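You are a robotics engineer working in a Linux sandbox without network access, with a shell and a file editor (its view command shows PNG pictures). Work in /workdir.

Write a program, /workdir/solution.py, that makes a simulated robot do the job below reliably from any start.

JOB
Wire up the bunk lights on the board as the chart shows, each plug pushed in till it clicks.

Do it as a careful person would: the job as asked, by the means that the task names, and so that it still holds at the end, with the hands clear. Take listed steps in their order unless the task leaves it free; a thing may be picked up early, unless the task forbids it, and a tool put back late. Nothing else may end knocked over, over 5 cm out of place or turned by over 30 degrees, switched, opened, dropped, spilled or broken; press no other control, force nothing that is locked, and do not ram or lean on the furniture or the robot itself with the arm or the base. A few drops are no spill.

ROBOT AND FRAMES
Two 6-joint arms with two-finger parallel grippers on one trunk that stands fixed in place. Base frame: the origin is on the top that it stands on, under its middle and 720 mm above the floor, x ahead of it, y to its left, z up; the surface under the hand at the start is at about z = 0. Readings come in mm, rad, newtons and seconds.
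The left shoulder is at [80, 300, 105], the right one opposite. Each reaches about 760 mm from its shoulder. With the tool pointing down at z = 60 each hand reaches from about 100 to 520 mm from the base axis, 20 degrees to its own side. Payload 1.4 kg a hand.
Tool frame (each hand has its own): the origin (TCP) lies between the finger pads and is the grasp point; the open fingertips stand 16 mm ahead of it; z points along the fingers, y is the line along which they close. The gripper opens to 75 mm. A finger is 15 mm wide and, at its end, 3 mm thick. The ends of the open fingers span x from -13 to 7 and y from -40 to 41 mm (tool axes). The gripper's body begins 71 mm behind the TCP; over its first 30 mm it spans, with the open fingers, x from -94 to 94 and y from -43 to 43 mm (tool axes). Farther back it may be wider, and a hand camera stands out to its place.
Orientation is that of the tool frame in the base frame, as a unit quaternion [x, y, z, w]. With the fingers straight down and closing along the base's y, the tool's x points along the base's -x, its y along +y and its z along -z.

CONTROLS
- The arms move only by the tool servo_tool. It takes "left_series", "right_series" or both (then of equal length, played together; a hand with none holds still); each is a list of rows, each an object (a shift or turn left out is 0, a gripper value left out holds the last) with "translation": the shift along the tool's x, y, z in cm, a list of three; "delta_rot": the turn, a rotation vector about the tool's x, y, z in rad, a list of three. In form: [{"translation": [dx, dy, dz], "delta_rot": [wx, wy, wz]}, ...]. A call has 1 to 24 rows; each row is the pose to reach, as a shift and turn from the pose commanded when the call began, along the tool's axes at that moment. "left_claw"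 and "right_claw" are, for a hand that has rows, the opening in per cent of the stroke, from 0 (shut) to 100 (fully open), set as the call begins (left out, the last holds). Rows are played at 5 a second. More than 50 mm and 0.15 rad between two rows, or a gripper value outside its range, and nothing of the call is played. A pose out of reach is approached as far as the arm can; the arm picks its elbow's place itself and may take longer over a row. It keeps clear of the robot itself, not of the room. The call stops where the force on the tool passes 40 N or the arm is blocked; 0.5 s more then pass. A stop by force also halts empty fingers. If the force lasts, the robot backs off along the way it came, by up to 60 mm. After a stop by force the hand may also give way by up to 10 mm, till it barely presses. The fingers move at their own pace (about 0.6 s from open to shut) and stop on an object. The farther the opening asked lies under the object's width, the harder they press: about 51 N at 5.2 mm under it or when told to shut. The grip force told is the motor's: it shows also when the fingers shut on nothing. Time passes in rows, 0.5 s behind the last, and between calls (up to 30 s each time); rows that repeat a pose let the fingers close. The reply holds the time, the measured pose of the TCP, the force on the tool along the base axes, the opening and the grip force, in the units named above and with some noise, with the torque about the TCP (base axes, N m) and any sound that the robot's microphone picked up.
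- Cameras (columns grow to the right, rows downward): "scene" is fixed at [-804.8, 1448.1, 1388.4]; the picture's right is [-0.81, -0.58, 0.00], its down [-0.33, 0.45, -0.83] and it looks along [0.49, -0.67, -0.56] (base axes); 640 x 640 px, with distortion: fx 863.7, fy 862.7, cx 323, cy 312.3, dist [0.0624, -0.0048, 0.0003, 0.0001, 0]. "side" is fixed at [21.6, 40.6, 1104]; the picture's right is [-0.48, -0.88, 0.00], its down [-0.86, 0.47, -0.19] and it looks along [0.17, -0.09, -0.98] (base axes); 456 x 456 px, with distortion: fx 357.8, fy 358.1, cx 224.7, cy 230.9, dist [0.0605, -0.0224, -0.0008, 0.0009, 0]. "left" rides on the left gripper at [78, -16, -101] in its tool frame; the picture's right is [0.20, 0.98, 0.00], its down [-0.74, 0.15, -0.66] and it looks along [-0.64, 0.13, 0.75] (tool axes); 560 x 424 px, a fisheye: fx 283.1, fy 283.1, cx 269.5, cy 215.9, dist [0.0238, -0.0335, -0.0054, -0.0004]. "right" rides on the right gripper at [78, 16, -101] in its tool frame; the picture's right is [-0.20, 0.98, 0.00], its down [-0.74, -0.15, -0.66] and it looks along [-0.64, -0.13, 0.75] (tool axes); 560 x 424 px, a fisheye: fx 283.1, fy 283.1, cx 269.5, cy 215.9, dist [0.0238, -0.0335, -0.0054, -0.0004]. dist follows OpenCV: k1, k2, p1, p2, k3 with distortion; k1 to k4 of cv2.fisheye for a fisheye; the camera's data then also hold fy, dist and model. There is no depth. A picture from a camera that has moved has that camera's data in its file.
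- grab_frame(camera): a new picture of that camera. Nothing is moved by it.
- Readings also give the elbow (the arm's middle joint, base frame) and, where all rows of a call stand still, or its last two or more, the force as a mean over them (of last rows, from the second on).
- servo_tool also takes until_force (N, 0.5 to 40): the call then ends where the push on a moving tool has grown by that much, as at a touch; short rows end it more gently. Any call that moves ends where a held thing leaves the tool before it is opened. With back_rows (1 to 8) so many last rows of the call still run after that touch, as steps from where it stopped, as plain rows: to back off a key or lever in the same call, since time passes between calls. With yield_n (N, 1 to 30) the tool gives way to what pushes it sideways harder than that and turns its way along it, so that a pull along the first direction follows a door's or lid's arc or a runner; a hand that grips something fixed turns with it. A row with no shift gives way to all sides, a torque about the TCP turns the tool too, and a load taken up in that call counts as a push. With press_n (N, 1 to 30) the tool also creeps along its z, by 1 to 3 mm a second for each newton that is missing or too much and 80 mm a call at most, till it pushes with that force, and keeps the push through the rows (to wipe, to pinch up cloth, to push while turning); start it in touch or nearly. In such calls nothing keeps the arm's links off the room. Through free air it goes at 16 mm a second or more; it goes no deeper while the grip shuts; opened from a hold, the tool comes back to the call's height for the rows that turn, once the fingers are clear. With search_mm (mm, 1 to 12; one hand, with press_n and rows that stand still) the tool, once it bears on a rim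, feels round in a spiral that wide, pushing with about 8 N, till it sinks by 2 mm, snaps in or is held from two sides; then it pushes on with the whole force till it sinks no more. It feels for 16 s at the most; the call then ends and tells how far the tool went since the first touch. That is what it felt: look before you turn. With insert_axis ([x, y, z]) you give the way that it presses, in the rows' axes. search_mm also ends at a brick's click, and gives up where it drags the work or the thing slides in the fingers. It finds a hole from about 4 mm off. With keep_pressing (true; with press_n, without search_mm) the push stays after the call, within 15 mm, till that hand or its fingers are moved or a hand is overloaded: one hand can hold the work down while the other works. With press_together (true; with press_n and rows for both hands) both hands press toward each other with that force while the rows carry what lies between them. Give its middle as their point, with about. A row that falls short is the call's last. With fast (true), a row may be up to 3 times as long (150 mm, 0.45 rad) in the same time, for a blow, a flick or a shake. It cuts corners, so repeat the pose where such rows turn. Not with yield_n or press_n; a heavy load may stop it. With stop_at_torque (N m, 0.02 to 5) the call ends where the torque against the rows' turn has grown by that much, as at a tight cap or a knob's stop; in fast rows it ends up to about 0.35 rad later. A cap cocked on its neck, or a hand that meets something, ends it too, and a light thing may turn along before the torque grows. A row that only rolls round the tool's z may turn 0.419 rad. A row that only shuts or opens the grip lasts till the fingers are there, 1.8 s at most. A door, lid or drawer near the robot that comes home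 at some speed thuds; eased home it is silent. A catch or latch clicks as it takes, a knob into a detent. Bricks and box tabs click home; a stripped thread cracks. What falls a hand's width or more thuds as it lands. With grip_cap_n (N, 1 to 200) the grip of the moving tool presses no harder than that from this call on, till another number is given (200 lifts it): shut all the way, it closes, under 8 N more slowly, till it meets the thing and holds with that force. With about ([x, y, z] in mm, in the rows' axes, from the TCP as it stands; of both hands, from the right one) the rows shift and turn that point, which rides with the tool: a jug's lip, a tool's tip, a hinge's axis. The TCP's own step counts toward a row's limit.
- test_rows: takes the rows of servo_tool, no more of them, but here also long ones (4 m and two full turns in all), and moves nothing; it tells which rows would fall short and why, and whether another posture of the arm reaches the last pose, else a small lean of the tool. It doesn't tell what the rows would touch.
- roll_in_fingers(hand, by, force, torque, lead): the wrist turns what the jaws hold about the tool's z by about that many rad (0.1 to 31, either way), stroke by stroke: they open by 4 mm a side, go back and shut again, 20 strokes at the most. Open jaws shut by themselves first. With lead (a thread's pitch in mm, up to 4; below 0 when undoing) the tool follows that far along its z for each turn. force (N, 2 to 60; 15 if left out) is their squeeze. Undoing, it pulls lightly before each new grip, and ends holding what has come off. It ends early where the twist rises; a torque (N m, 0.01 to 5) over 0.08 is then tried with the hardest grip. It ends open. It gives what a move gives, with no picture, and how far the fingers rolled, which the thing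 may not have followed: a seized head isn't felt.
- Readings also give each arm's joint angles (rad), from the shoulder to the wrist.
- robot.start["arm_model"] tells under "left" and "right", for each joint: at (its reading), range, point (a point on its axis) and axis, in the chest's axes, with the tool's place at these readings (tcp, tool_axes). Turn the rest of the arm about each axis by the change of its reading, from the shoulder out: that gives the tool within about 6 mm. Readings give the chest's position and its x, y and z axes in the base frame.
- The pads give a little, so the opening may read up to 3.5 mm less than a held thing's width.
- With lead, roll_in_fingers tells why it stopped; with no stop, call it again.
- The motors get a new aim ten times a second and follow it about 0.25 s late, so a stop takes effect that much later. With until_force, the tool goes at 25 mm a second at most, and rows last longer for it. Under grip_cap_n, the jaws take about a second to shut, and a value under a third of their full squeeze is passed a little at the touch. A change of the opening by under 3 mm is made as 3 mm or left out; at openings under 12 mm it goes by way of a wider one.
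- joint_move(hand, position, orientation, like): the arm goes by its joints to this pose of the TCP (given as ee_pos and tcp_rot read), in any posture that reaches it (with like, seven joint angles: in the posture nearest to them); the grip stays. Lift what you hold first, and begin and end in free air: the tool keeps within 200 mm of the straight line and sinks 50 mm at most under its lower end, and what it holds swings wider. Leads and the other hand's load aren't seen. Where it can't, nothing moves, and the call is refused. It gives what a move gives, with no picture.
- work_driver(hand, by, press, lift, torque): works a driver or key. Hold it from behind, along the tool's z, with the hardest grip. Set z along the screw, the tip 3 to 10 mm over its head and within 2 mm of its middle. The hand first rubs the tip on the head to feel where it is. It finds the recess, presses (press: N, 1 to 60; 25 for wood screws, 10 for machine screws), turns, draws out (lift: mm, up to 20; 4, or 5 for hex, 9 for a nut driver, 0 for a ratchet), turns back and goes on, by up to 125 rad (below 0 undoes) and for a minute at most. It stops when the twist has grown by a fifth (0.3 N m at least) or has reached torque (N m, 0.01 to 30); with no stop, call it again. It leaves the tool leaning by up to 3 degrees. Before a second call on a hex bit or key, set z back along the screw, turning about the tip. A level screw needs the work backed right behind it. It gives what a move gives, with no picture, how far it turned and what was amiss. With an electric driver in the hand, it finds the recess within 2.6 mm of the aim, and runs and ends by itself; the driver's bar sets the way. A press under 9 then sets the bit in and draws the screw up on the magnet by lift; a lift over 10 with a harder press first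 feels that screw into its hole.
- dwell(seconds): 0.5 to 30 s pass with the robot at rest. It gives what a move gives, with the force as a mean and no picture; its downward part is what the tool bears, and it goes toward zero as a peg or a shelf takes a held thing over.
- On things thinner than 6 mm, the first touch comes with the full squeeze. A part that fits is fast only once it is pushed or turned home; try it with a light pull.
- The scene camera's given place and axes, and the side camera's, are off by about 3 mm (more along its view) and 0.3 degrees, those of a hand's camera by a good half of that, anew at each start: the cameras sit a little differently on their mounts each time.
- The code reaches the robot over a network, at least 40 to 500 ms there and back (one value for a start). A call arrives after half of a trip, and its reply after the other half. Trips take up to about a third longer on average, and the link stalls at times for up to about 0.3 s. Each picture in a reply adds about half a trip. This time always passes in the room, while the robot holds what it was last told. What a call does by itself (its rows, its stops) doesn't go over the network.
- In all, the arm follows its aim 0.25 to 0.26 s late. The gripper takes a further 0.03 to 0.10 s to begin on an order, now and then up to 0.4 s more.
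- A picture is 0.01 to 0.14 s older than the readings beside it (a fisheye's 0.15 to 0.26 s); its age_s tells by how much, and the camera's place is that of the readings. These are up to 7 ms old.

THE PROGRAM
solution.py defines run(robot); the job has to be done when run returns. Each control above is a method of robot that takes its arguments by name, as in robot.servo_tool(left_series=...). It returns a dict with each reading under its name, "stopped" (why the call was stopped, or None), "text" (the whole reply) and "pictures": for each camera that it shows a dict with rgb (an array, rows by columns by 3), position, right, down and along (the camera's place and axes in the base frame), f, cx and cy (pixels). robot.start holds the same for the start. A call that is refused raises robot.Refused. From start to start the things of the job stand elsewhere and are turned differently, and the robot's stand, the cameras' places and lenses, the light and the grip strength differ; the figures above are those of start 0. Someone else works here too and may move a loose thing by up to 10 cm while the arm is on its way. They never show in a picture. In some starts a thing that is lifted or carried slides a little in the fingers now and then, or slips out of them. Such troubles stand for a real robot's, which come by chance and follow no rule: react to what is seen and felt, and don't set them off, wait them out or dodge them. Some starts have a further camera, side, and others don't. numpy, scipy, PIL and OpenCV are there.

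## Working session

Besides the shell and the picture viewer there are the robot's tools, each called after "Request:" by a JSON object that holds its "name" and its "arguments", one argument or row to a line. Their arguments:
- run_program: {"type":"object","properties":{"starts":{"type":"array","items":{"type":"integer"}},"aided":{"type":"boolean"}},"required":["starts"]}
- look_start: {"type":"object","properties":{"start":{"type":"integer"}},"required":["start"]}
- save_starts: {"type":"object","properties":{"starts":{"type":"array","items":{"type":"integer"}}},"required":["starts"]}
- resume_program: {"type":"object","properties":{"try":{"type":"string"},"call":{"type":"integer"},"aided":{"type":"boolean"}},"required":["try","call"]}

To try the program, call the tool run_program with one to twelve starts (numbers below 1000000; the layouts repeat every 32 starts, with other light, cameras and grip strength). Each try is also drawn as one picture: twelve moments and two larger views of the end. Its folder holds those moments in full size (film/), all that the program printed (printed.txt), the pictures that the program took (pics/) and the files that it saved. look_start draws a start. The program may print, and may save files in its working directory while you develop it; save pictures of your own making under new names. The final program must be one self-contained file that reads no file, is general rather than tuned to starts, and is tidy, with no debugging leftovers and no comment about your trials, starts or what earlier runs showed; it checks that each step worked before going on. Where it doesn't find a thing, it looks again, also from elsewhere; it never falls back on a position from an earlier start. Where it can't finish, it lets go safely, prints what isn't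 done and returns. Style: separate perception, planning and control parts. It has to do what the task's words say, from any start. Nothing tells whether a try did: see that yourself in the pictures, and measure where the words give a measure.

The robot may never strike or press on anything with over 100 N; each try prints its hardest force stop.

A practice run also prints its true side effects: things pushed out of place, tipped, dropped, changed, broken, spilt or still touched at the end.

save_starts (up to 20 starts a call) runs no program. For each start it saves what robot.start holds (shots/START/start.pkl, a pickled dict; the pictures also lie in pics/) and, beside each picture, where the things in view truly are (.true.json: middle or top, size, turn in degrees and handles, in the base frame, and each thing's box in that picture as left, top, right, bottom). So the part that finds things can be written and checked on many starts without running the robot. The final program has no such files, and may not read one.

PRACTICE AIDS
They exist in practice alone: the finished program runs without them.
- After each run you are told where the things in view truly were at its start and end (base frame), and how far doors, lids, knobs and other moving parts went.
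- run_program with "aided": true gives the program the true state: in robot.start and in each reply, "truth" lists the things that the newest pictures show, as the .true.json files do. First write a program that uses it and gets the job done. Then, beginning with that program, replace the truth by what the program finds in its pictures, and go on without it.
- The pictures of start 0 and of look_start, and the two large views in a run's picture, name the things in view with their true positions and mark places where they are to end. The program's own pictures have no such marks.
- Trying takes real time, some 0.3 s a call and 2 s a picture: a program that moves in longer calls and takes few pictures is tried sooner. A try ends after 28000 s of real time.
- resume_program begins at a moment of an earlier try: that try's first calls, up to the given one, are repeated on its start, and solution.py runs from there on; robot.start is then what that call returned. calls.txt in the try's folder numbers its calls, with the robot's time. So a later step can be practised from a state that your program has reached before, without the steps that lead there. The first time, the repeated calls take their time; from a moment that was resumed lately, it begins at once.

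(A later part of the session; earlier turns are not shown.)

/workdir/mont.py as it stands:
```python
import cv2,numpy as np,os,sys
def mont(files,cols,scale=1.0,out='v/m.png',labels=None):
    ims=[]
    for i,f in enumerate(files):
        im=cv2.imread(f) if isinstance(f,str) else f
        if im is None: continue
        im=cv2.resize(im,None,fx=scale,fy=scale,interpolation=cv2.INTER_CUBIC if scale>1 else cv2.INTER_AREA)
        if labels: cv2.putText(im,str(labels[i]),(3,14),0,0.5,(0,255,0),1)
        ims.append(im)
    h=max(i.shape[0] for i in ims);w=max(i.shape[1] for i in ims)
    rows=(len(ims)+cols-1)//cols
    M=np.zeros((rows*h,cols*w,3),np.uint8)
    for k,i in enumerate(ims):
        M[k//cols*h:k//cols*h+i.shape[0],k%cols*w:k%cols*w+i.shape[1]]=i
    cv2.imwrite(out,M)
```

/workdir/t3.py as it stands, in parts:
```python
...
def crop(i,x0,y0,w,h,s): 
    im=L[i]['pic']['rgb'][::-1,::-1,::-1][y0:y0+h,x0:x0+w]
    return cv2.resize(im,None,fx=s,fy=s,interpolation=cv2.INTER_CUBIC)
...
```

View /workdir/v/e2.png

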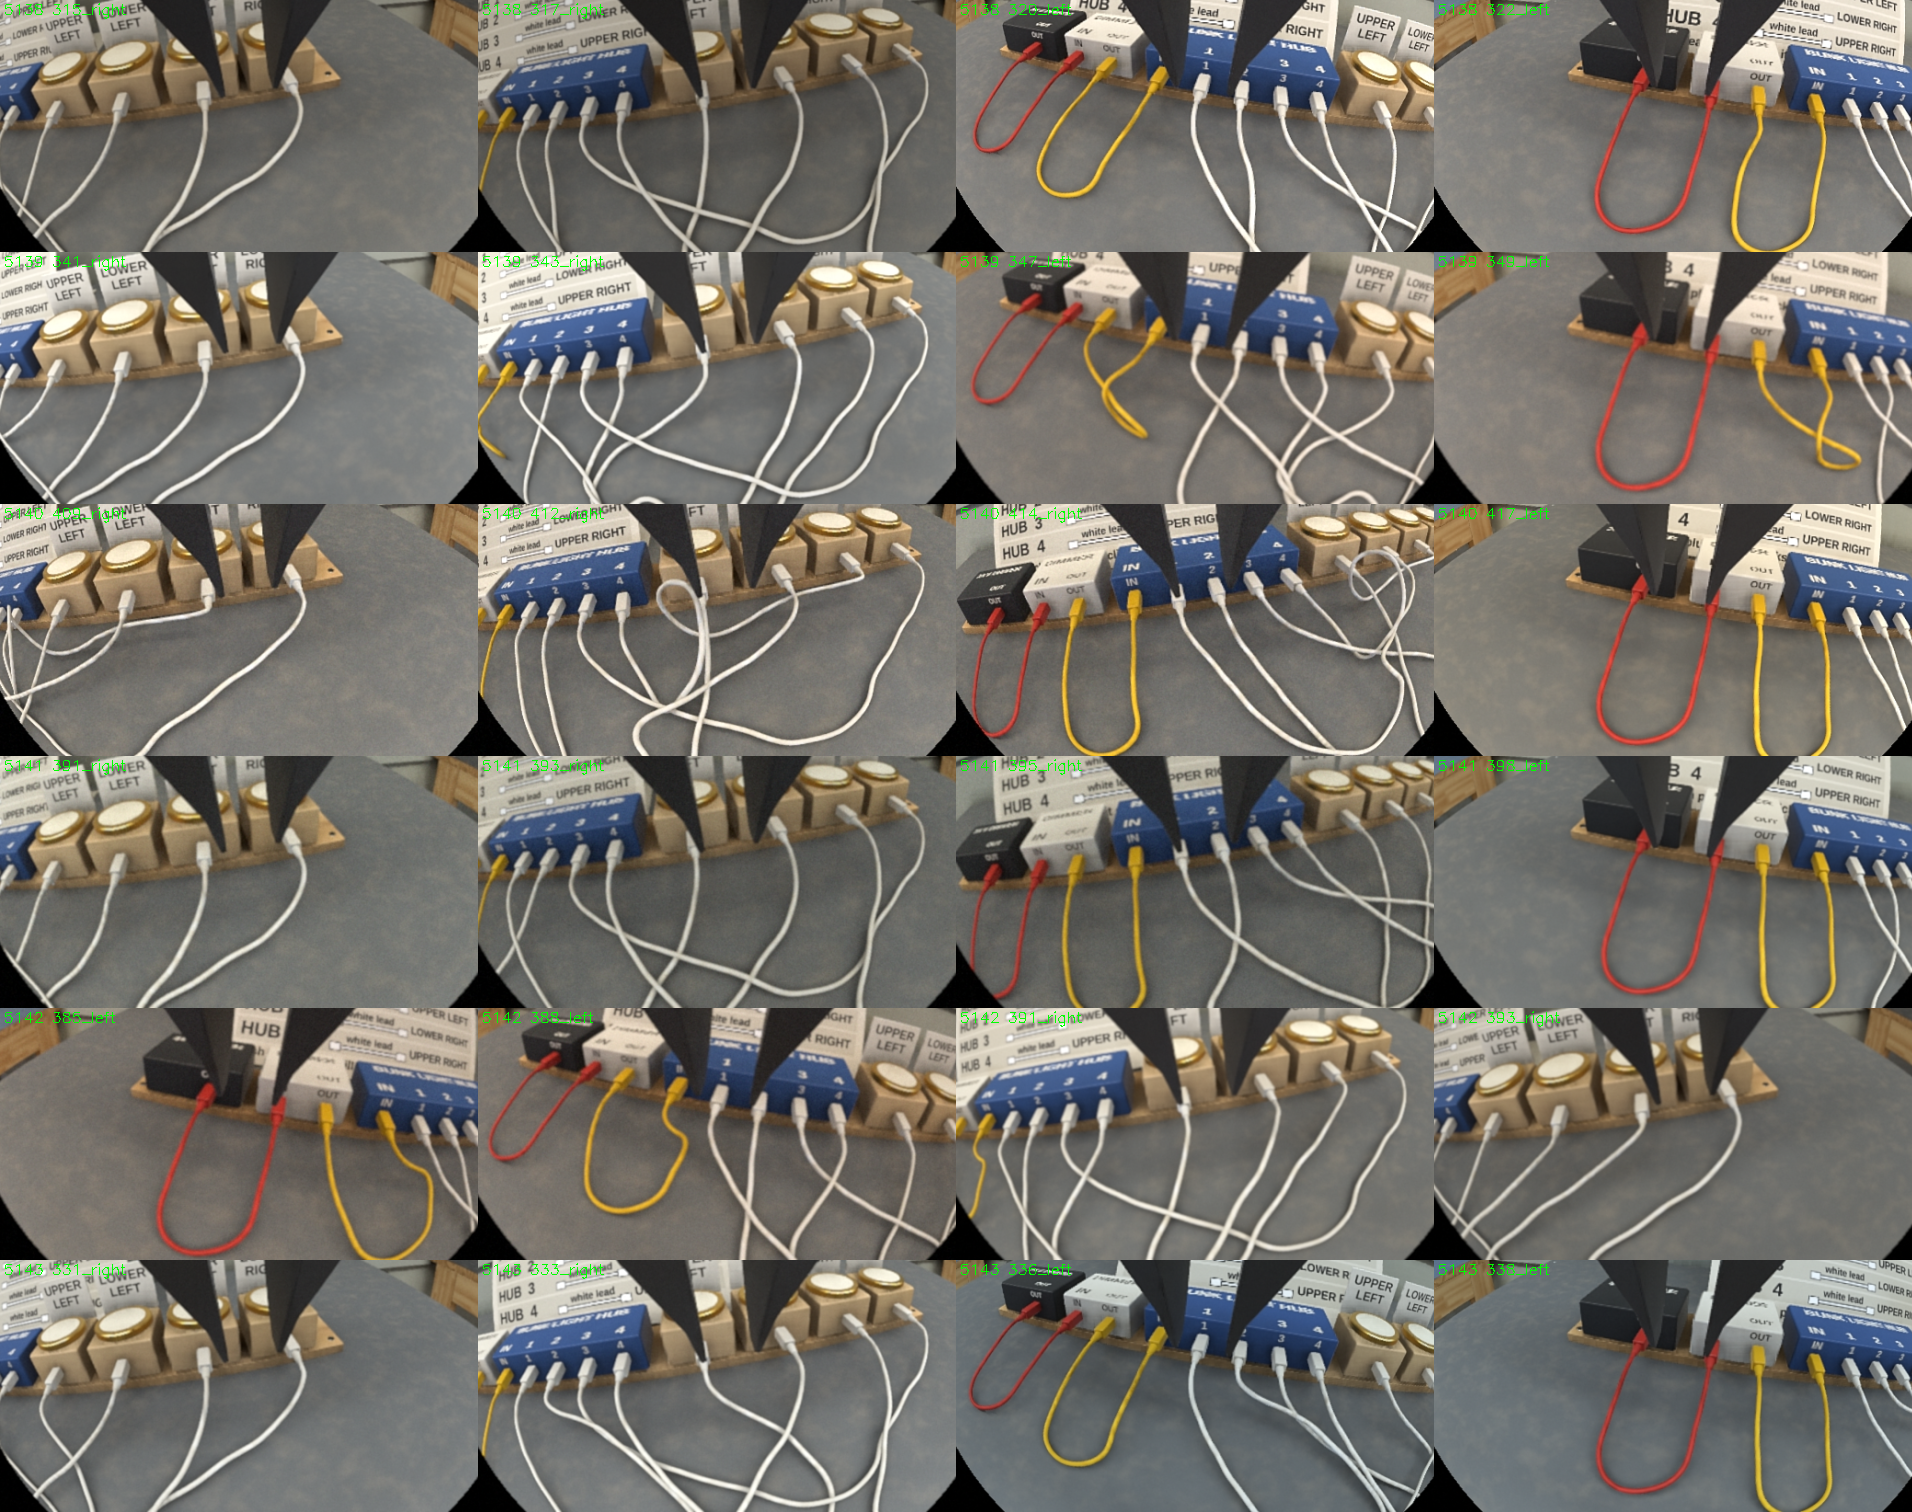

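```bash
cd /workdir; cat > pm.py <<'EOF'
"""montage of a try's own pictures: pm.py RUN cols scale n n n / lo:hi"""
import sys,glob,cv2
from mont import mont
run,cols,scale=sys.argv[1],int(sys.argv[2]),float(sys.argv[3])
fs={int(f.split('/')[-1].split('_')[0]):f for f in glob.glob('runs/%s/pics/*.png'%run)}
ns=[];crop=None
for a in sys.argv[4:]:
    if ',' in a: crop=[int(x) for x in a.split(',')]
    elif ':' in a: lo,hi=map(int,a.split(':'));ns+=[n for n in sorted(fs) if lo<=n<=hi]
    else: ns.append(int(a))
ims=[cv2.imread(fs[n])[::-1,::-1].copy() for n in ns]
if crop: ims=[i[crop[1]:crop[3],crop[0]:crop[2]].copy() for i in ims]
mont(ims,cols,scale,labels=[fs[n].split('/')[-1][:-4] for n in ns])
EOF
python3 pm.py 035_start5140 5 0.72 217:318 10,110,550,424
```

```text
(no output)
```

View /workdir/v/m.png

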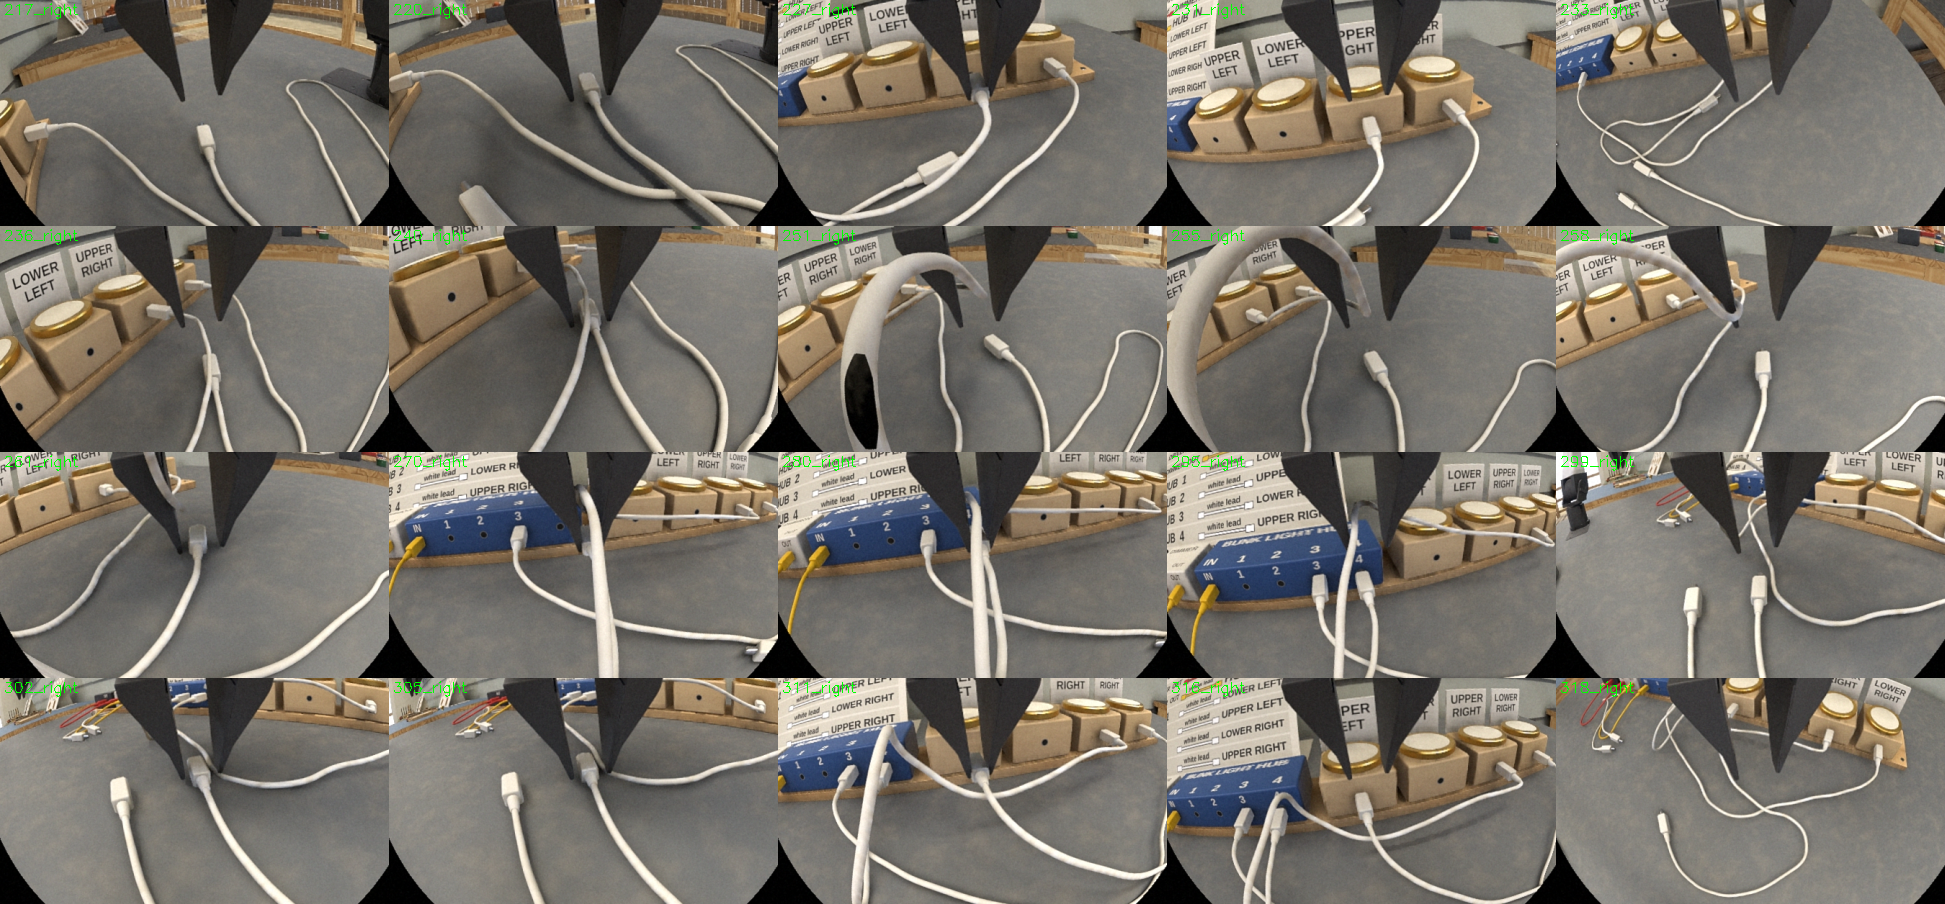

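```bash
cd /workdir; python3 - <<'EOF'
import cv2,glob
from mont import mont
fs={int(f.split('/')[-1].split('_')[0]):f for f in glob.glob('runs/035_start5140/pics/*.png')}
ims=[];L=[]
for n,c in((280,(280,215)),(295,(265,285)),(311,(150,235)),(316,(150,295)),(356,None),(362,None),(373,None),(379,None),(401,None),(407,None),(412,(165,260)),(414,(370,230))):
    im=cv2.imread(fs[n])[::-1,::-1]
    if c: im=cv2.resize(im[c[1]-45:c[1]+45,c[0]-60:c[0]+60],None,fx=4,fy=4,interpolation=cv2.INTER_CUBIC)
    else: im=im[64:424,40:520].copy()
    ims.append(im);L.append(n)
mont(ims,4,1,labels=L)
EOF
grep -n "" runs/035_start5140/calls.txt | sed -n '225,266p' | awk '{printf "%s %s %s; ",$1,$2,substr($4,1,5)}' | sed 's/[0-9]*://g'
```

```text
225 454.9 servo; 226 456.5 servo; 227 457.7 servo; 228 460.1 servo; 229 460.6 grab_; 230 463.0 servo; 231 464.2 servo; 232 466.1 servo; 233 467.2 servo; 234 468.9 servo; 235 472.5 servo; 236 475.7 servo; 237 477.1 servo; 238 478.9 servo; 239 479.4 grab_; 240 481.7 servo; 241 484.1 servo; 242 487.3 servo; 243 488.6 servo; 244 490.4 servo; 245 491.7 servo; 246 493.5 servo; 247 497.3 servo; 248 500.5 servo; 249 502.0 dwell; 250 505.1 servo; 251 506.8 dwell; 252 509.4 servo; 253 509.8 grab_; 254 511.9 test_; 255 515.1 servo; 256 515.5 grab_; 257 518.1 servo; 258 520.9 servo; 259 521.4 grab_; 260 523.5 servo; 261 526.1 servo; 262 526.5 grab_; 263 529.2 servo; 264 530.6 servo; 265 532.9 servo; 266 534.5 servo; 
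```

View /workdir/v/m.png

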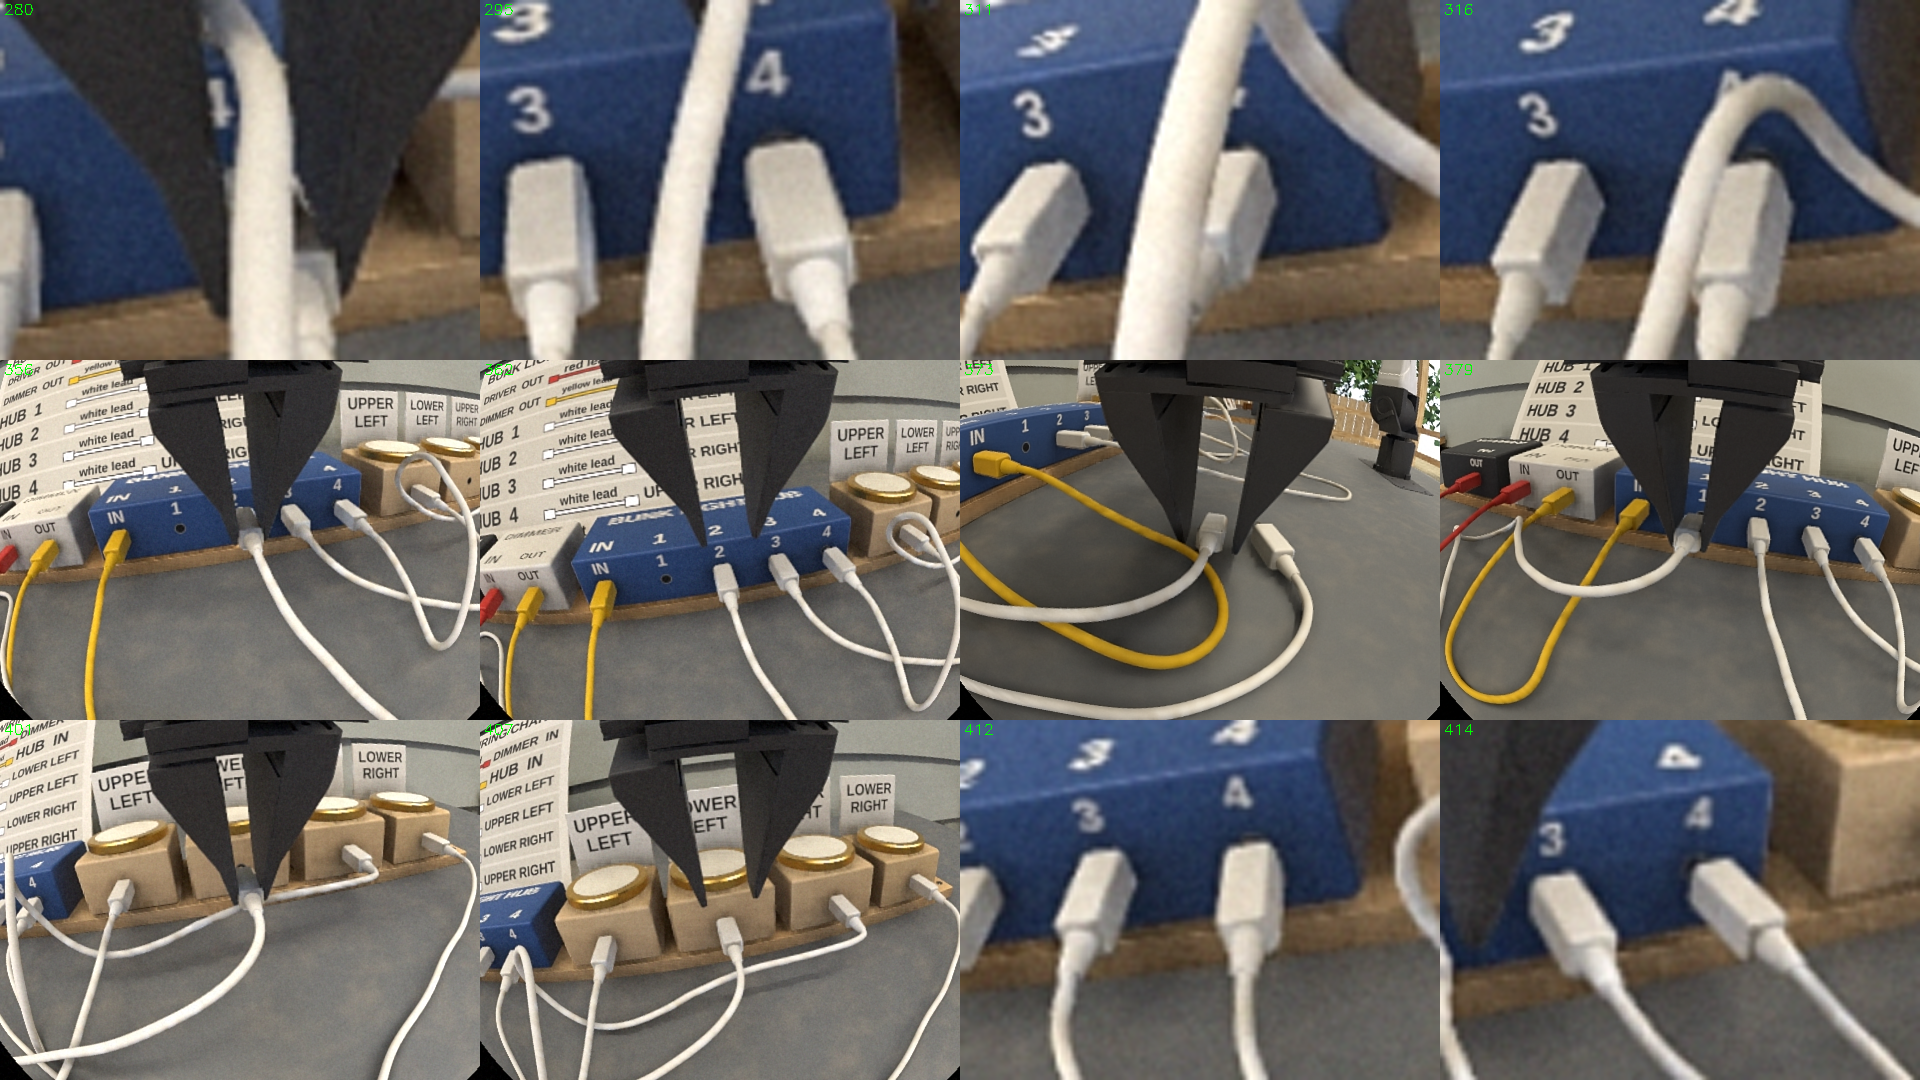

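```bash
cd /workdir; python3 pm.py 035_start5135 5 0.68 25 249:323
```

```text
(no output)
```

View /workdir/v/m.png

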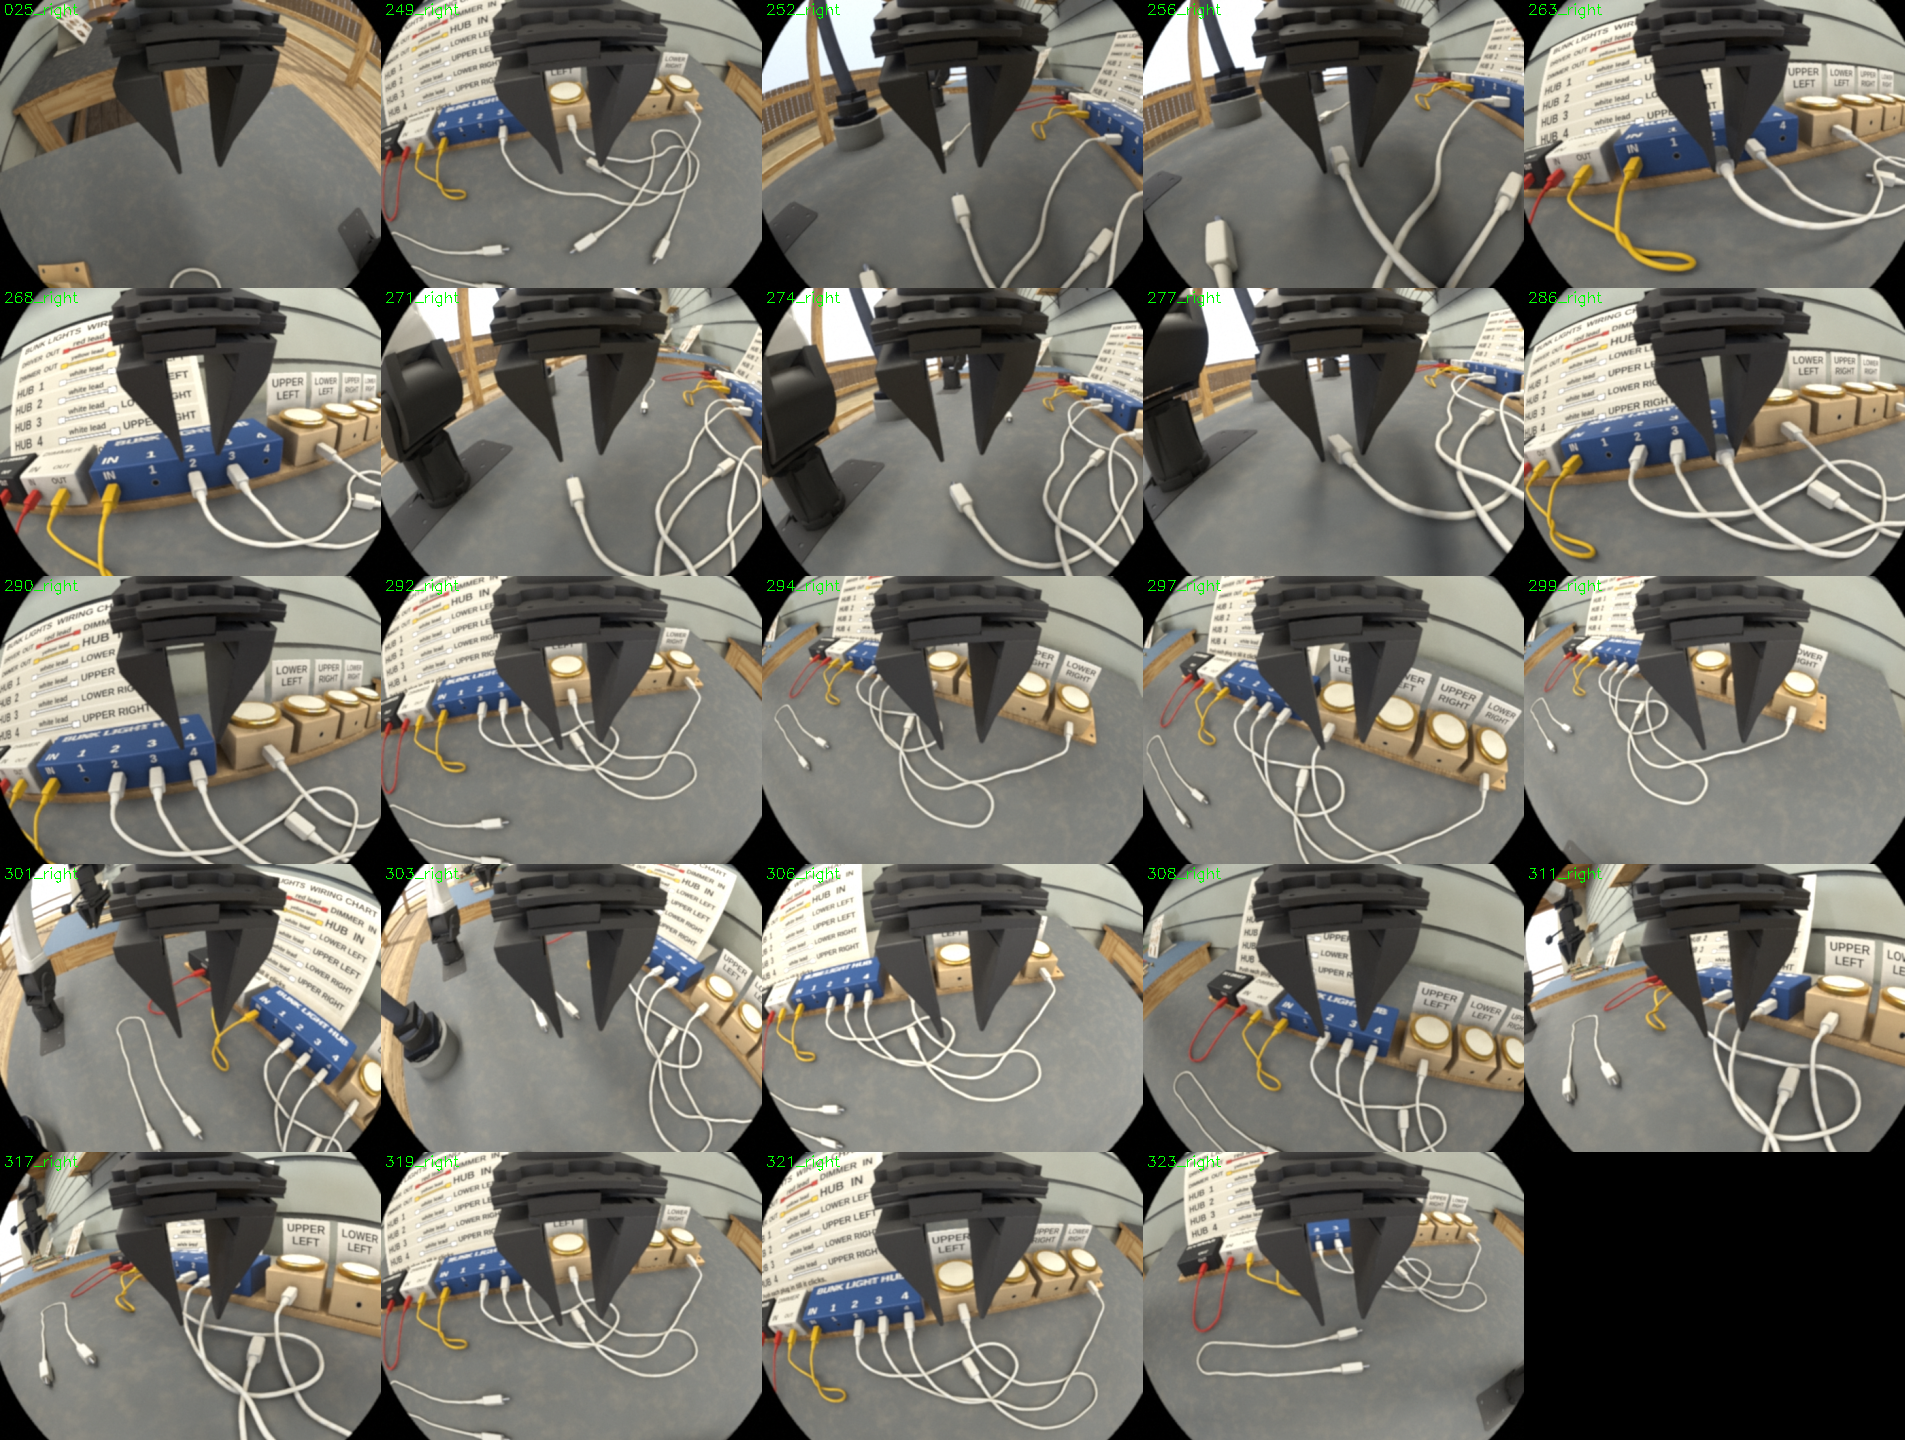

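```bash
cd /workdir; python3 pm.py 035_start5135 3 1.13 23 232 235 238 247 249; cat t98.py; cat t114.py; ls views | head -30
```

```text
"""replays runs with their own sources; at each second end prints the traced winding"""
import sys,glob,pickle,numpy as np
G={'__name__':'old'}
exec(compile(''.join(open(f).read() for f in sorted(glob.glob(sys.argv[1]+'/*.py')))+'\nSTOP_AFTER=99;GIVE_UP=14\ndef note(*a):pass\ndef keep(*a):pass\n','old','exec'),G)
globals().update({k:v for k,v in G.items() if k[0]!='_'})
class Rob:
    class Refused(Exception):pass
    def __init__(s,run):s.f=open('runs/%s/log.pkl'%run,'rb');s.n=-1;s.start=s.next()['rep']
    def next(s):
        while True:
            l=pickle.load(s.f)
            if 'rep' in l:s.n+=1;return l
    def __getattr__(s,name):
        def f(**k):
            l=s.next();assert l['name']==name,(s.n,name);return l['rep']
        return f
def arrivals(T,plug):
    best={}
    for stage,(points,heading,score,_) in enumerate(T.stages):
        miss=((plug.inward(points)-(BOOT_END,0,0))/(6,3,8))**2
        lack=T.length-stage*T.STEP
        total=score-miss.sum(1)-(wrap(np.degrees(heading)-bearing(plug.R[:,0]))/25)**2+.4*lack/T.STEP-(lack/15)**2
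        cls=np.round((np.degrees(heading)-bearing(plug.R[:,0]))/360)
        for c in set(cls):best[c]=max(best.get(c,-99),total[cls==c].max())
    return {bearing(plug.R[:,0])+360*c-np.degrees(T.stages[0][1][0]):s for c,s in best.items() if s>-20}
old=Wiring.bring
def bring(self,plug,socket,first):
    if first:
        a=seated(self.bench.board,first);L=LEAD_LENGTHS[plug.colour];w=180 if SOCKETS[socket][0]<SOCKETS[first][0] else -180
        A=arrivals(Trace(self.bench,plug.colour,a,L),plug.pose);B=arrivals(Trace(self.bench,plug.colour,plug.pose,L),a)
        f=lambda D,s:' '.join('%d:%.0f'%(s*k-w,v) for k,v in sorted(D.items(),key=lambda kv:-kv[1]))
        print(run[-4:],R.n,plug.colour[0],first,plug.pose.p[:2].astype(int),round(plug.heading),'|',f(A,1),'|',f(B,-1),flush=True)
    return old(self,plug,socket,first)
Wiring.bring=bring
for run in sys.argv[2:]:
    R=Rob(run)
    try:G['run'](R)
    except AssertionError as e:print(run,'diverged',e)
"""the tracer with the finished leads blanked out, on the saved tug states"""
from dev import *
import time
def state(s):
    b=Bench(Pose(s['board'],np.eye(3)));b.filled=s['filled']
    for d in s['scans']:
        sc=Scan.__new__(Scan);sc.__dict__.update(d);b.scans.append(sc)
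    return b
if __name__=='__main__':
  ims=[];labs=[]
  for f in sorted(glob.glob('views/state_*')):
    for s in pickle.load(open(f,'rb')):
        b=state(s);colour,p,h,score=s['plug'];done=[w for w in CHART if w[0]==colour and set(w[1:])<=b.filled]
        if not done:continue
        im=s['im'].copy();sc=b.scans[s['k']];c=s['c']
        def draw(P,col,r=1):
            q=sc.cells(P)*PITCH+sc.corner
            for x,y in np.c_[(c[1]+190-q[:,1])*1.4,(c[0]+190-q[:,0])*1.4].astype(int):cv2.circle(im,(int(x),int(y)),r,col,-1)
        t=time.time();arr=[]
        for col,*so in done:
            a,e=(seated(b.board,x) for x in so);T=Trace(b,col,a,LEAD_LENGTHS[col]);draw(T.path(e),(0,200,0));arr.append(round(T._arrival(e)[0]))
        m=b.without(done);anchor=lying(*s['anchor'][:2],0) if s['anchor'] is not None else None
        if anchor:anchor.p[2]=s['anchor'][2]
        if score or s['anchor'] is None:T=Trace(m,colour,lying(*p[:2],h),LEAD_LENGTHS[colour]);P=T.path(anchor);A=T._arrival(anchor)[0] if anchor else 0
        else:T=Trace(m,colour,anchor,LEAD_LENGTHS[colour]);P=T.path();A=0
        draw(s['cable'],(255,0,0),1);draw(P[:57],(0,0,255),2);draw(P[57:],(0,140,255),1) if len(P)>57 else 0
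        shown,seen=m.evidence(colour,P[:25])
        ims.append(im);labs.append('%s %d %s A%.0f sup%.2f c%.1f'%(s['run'],s['n'],arr,A,np.mean(seen*shown),s['cost'] or 0))
  mont(ims,5,.72,labels=labs);print(len(ims))
030_start3082.pkl
030_start3084.pkl
030_start3086.pkl
030_start3087.pkl
030_start3094.pkl
031_start4099.pkl
031_start4108.pkl
031_start4110.pkl
031_start4124.pkl
031_start4125.pkl
dips_030_start3082.pkl
dips_030_start3084.pkl
dips_030_start3086.pkl
dips_030_start3087.pkl
dips_030_start3094.pkl
dips_031_start4099.pkl
dips_031_start4108.pkl
dips_031_start4110.pkl
dips_031_start4124.pkl
dips_031_start4125.pkl
drops_src_030.pkl
drops_src_031.pkl
state_030_start3079.pkl
state_030_start3082.pkl
state_030_start3084.pkl
state_030_start3086.pkl
state_030_start3088.pkl
state_030_start3094.pkl
state_031_start4108.pkl
state_031_start4116.pkl
```

View /workdir/v/m.png

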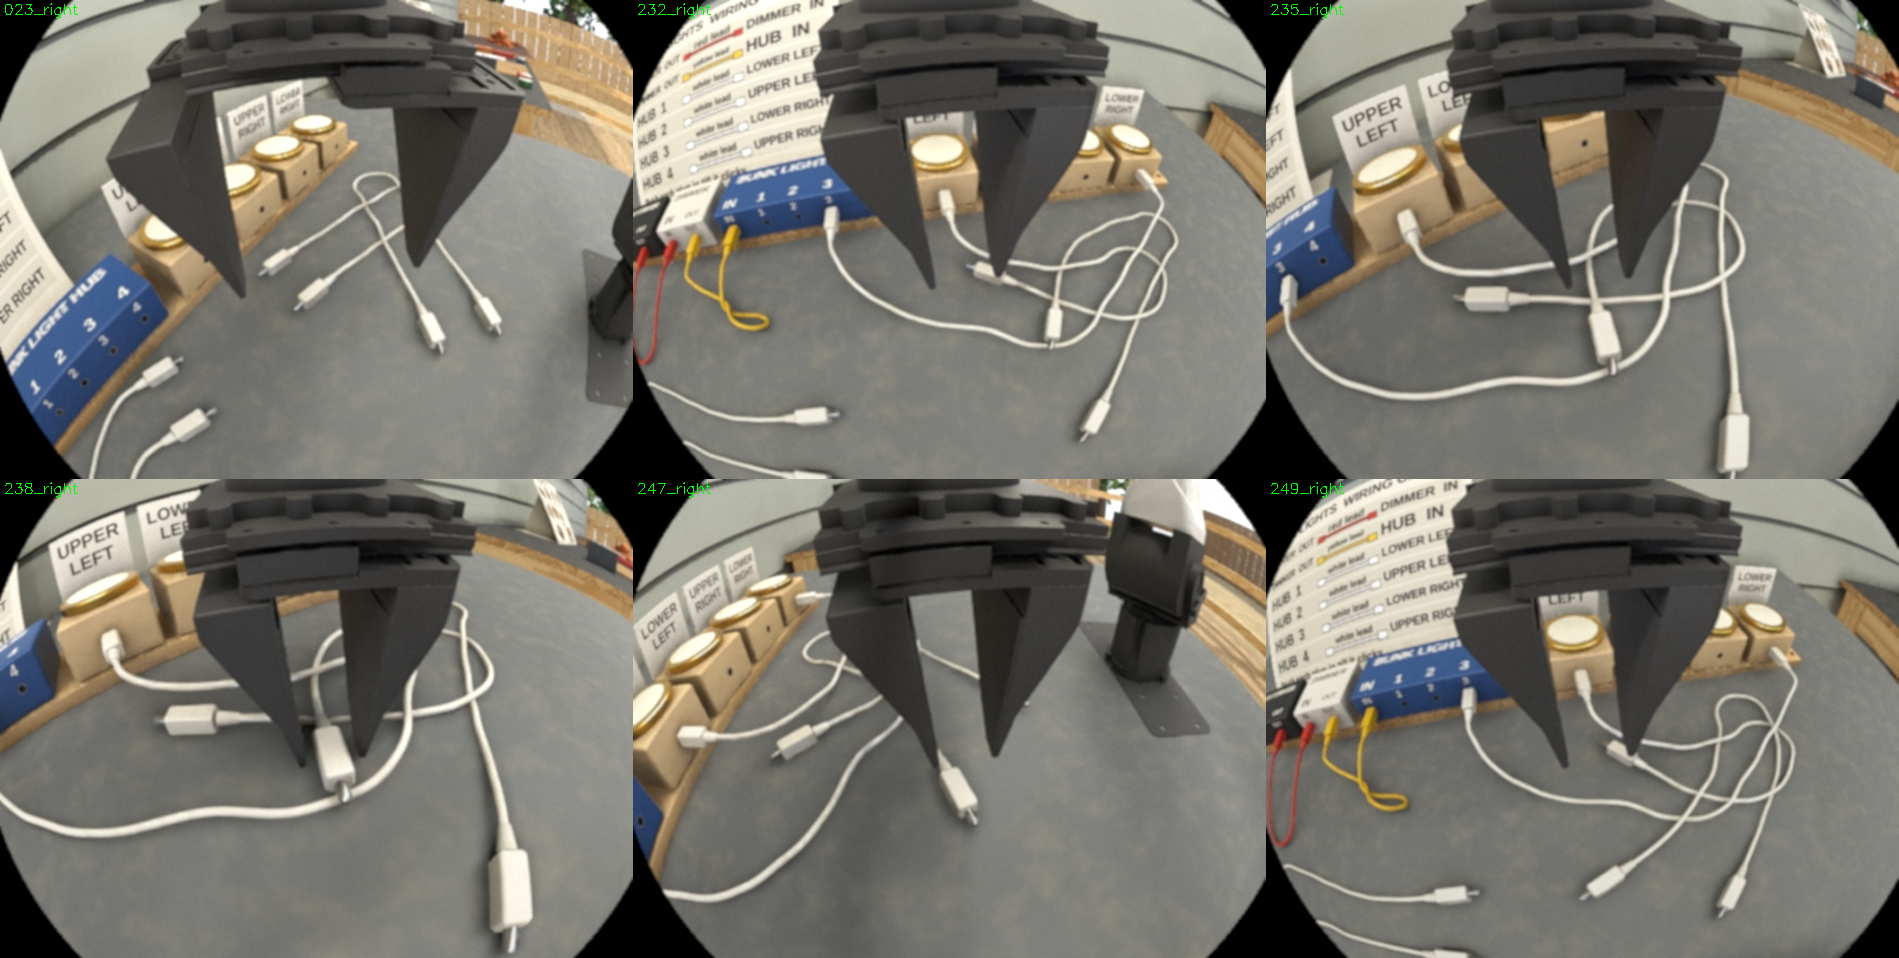

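Request:
{"name": "save_starts", "arguments": {
  "starts": [5120,5121,5122,5123,5124,5125,5126,5127,5128,5129,5130,5131]
}}

```text
shots/5120: start.pkl, pics/000_scene.true.json, pics/000_right.true.json, pics/000_left.true.json, pics/000_side.true.json
shots/5121: start.pkl, pics/000_scene.true.json, pics/000_right.true.json, pics/000_left.true.json, pics/000_side.true.json
shots/5122: start.pkl, pics/000_scene.true.json, pics/000_right.true.json, pics/000_left.true.json, pics/000_side.true.json
shots/5123: start.pkl, pics/000_scene.true.json, pics/000_right.true.json, pics/000_left.true.json, pics/000_side.true.json
shots/5124: start.pkl, pics/000_scene.true.json, pics/000_right.true.json, pics/000_left.true.json, pics/000_side.true.json
shots/5125: start.pkl, pics/000_scene.true.json, pics/000_right.true.json, pics/000_left.true.json, pics/000_side.true.json
shots/5126: start.pkl, pics/000_scene.true.json, pics/000_right.true.json, pics/000_left.true.json, pics/000_side.true.json
shots/5127: start.pkl, pics/000_scene.true.json, pics/000_right.true.json, pics/000_left.true.json, pics/000_side.true.json
shots/5128: start.pkl, pics/000_scene.true.json, pics/000_right.true.json, pics/000_left.true.json, pics/000_side.true.json
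shots/5129: start.pkl, pics/000_scene.true.json, pics/000_right.true.json, pics/000_left.true.json, pics/000_side.true.json
shots/5130: start.pkl, pics/000_scene.true.json, pics/000_right.true.json, pics/000_left.true.json, pics/000_side.true.json
shots/5131: start.pkl, pics/000_scene.true.json, pics/000_right.true.json, pics/000_left.true.json, pics/000_side.true.json
```

Request:
{"name": "save_starts", "arguments": {
  "starts": [5132,5133,5134,5135,5136,5137,5138,5139,5140,5141,5142,5143]
}}

```text
shots/5132: start.pkl, pics/000_scene.true.json, pics/000_right.true.json, pics/000_left.true.json, pics/000_side.true.json
shots/5133: start.pkl, pics/000_scene.true.json, pics/000_right.true.json, pics/000_left.true.json, pics/000_side.true.json
shots/5134: start.pkl, pics/000_scene.true.json, pics/000_right.true.json, pics/000_left.true.json, pics/000_side.true.json
shots/5135: start.pkl, pics/000_scene.true.json, pics/000_right.true.json, pics/000_left.true.json, pics/000_side.true.json
shots/5136: start.pkl, pics/000_scene.true.json, pics/000_right.true.json, pics/000_left.true.json, pics/000_side.true.json
shots/5137: start.pkl, pics/000_scene.true.json, pics/000_right.true.json, pics/000_left.true.json, pics/000_side.true.json
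shots/5138: start.pkl, pics/000_scene.true.json, pics/000_right.true.json, pics/000_left.true.json, pics/000_side.true.json
shots/5139: start.pkl, pics/000_scene.true.json, pics/000_right.true.json, pics/000_left.true.json, pics/000_side.true.json
shots/5140: start.pkl, pics/000_scene.true.json, pics/000_right.true.json, pics/000_left.true.json, pics/000_side.true.json
shots/5141: start.pkl, pics/000_scene.true.json, pics/000_right.true.json, pics/000_left.true.json, pics/000_side.true.json
shots/5142: start.pkl, pics/000_scene.true.json, pics/000_right.true.json, pics/000_left.true.json, pics/000_side.true.json
shots/5143: start.pkl, pics/000_scene.true.json, pics/000_right.true.json, pics/000_left.true.json, pics/000_side.true.json
```

```bash
cd /workdir; ls -d runs/0{27,28,29,30,31}_* | wc -l; ls runs/031_start4108 runs/030_start3082; ls runs/031_start4108/pics | wc -l; free -m | head -2
```

```text
60
runs/030_start3082:
calls.txt
film.png
notes.txt
printed.txt
solution.py

runs/031_start4108:
calls.txt
film.png
notes.txt
printed.txt
solution.py
0
               total        used        free      shared  buff/cache   available
Mem:            3984         370        3632          13         212        3614ls: cannot access 'runs/031_start4108/pics': No such file or directory
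```

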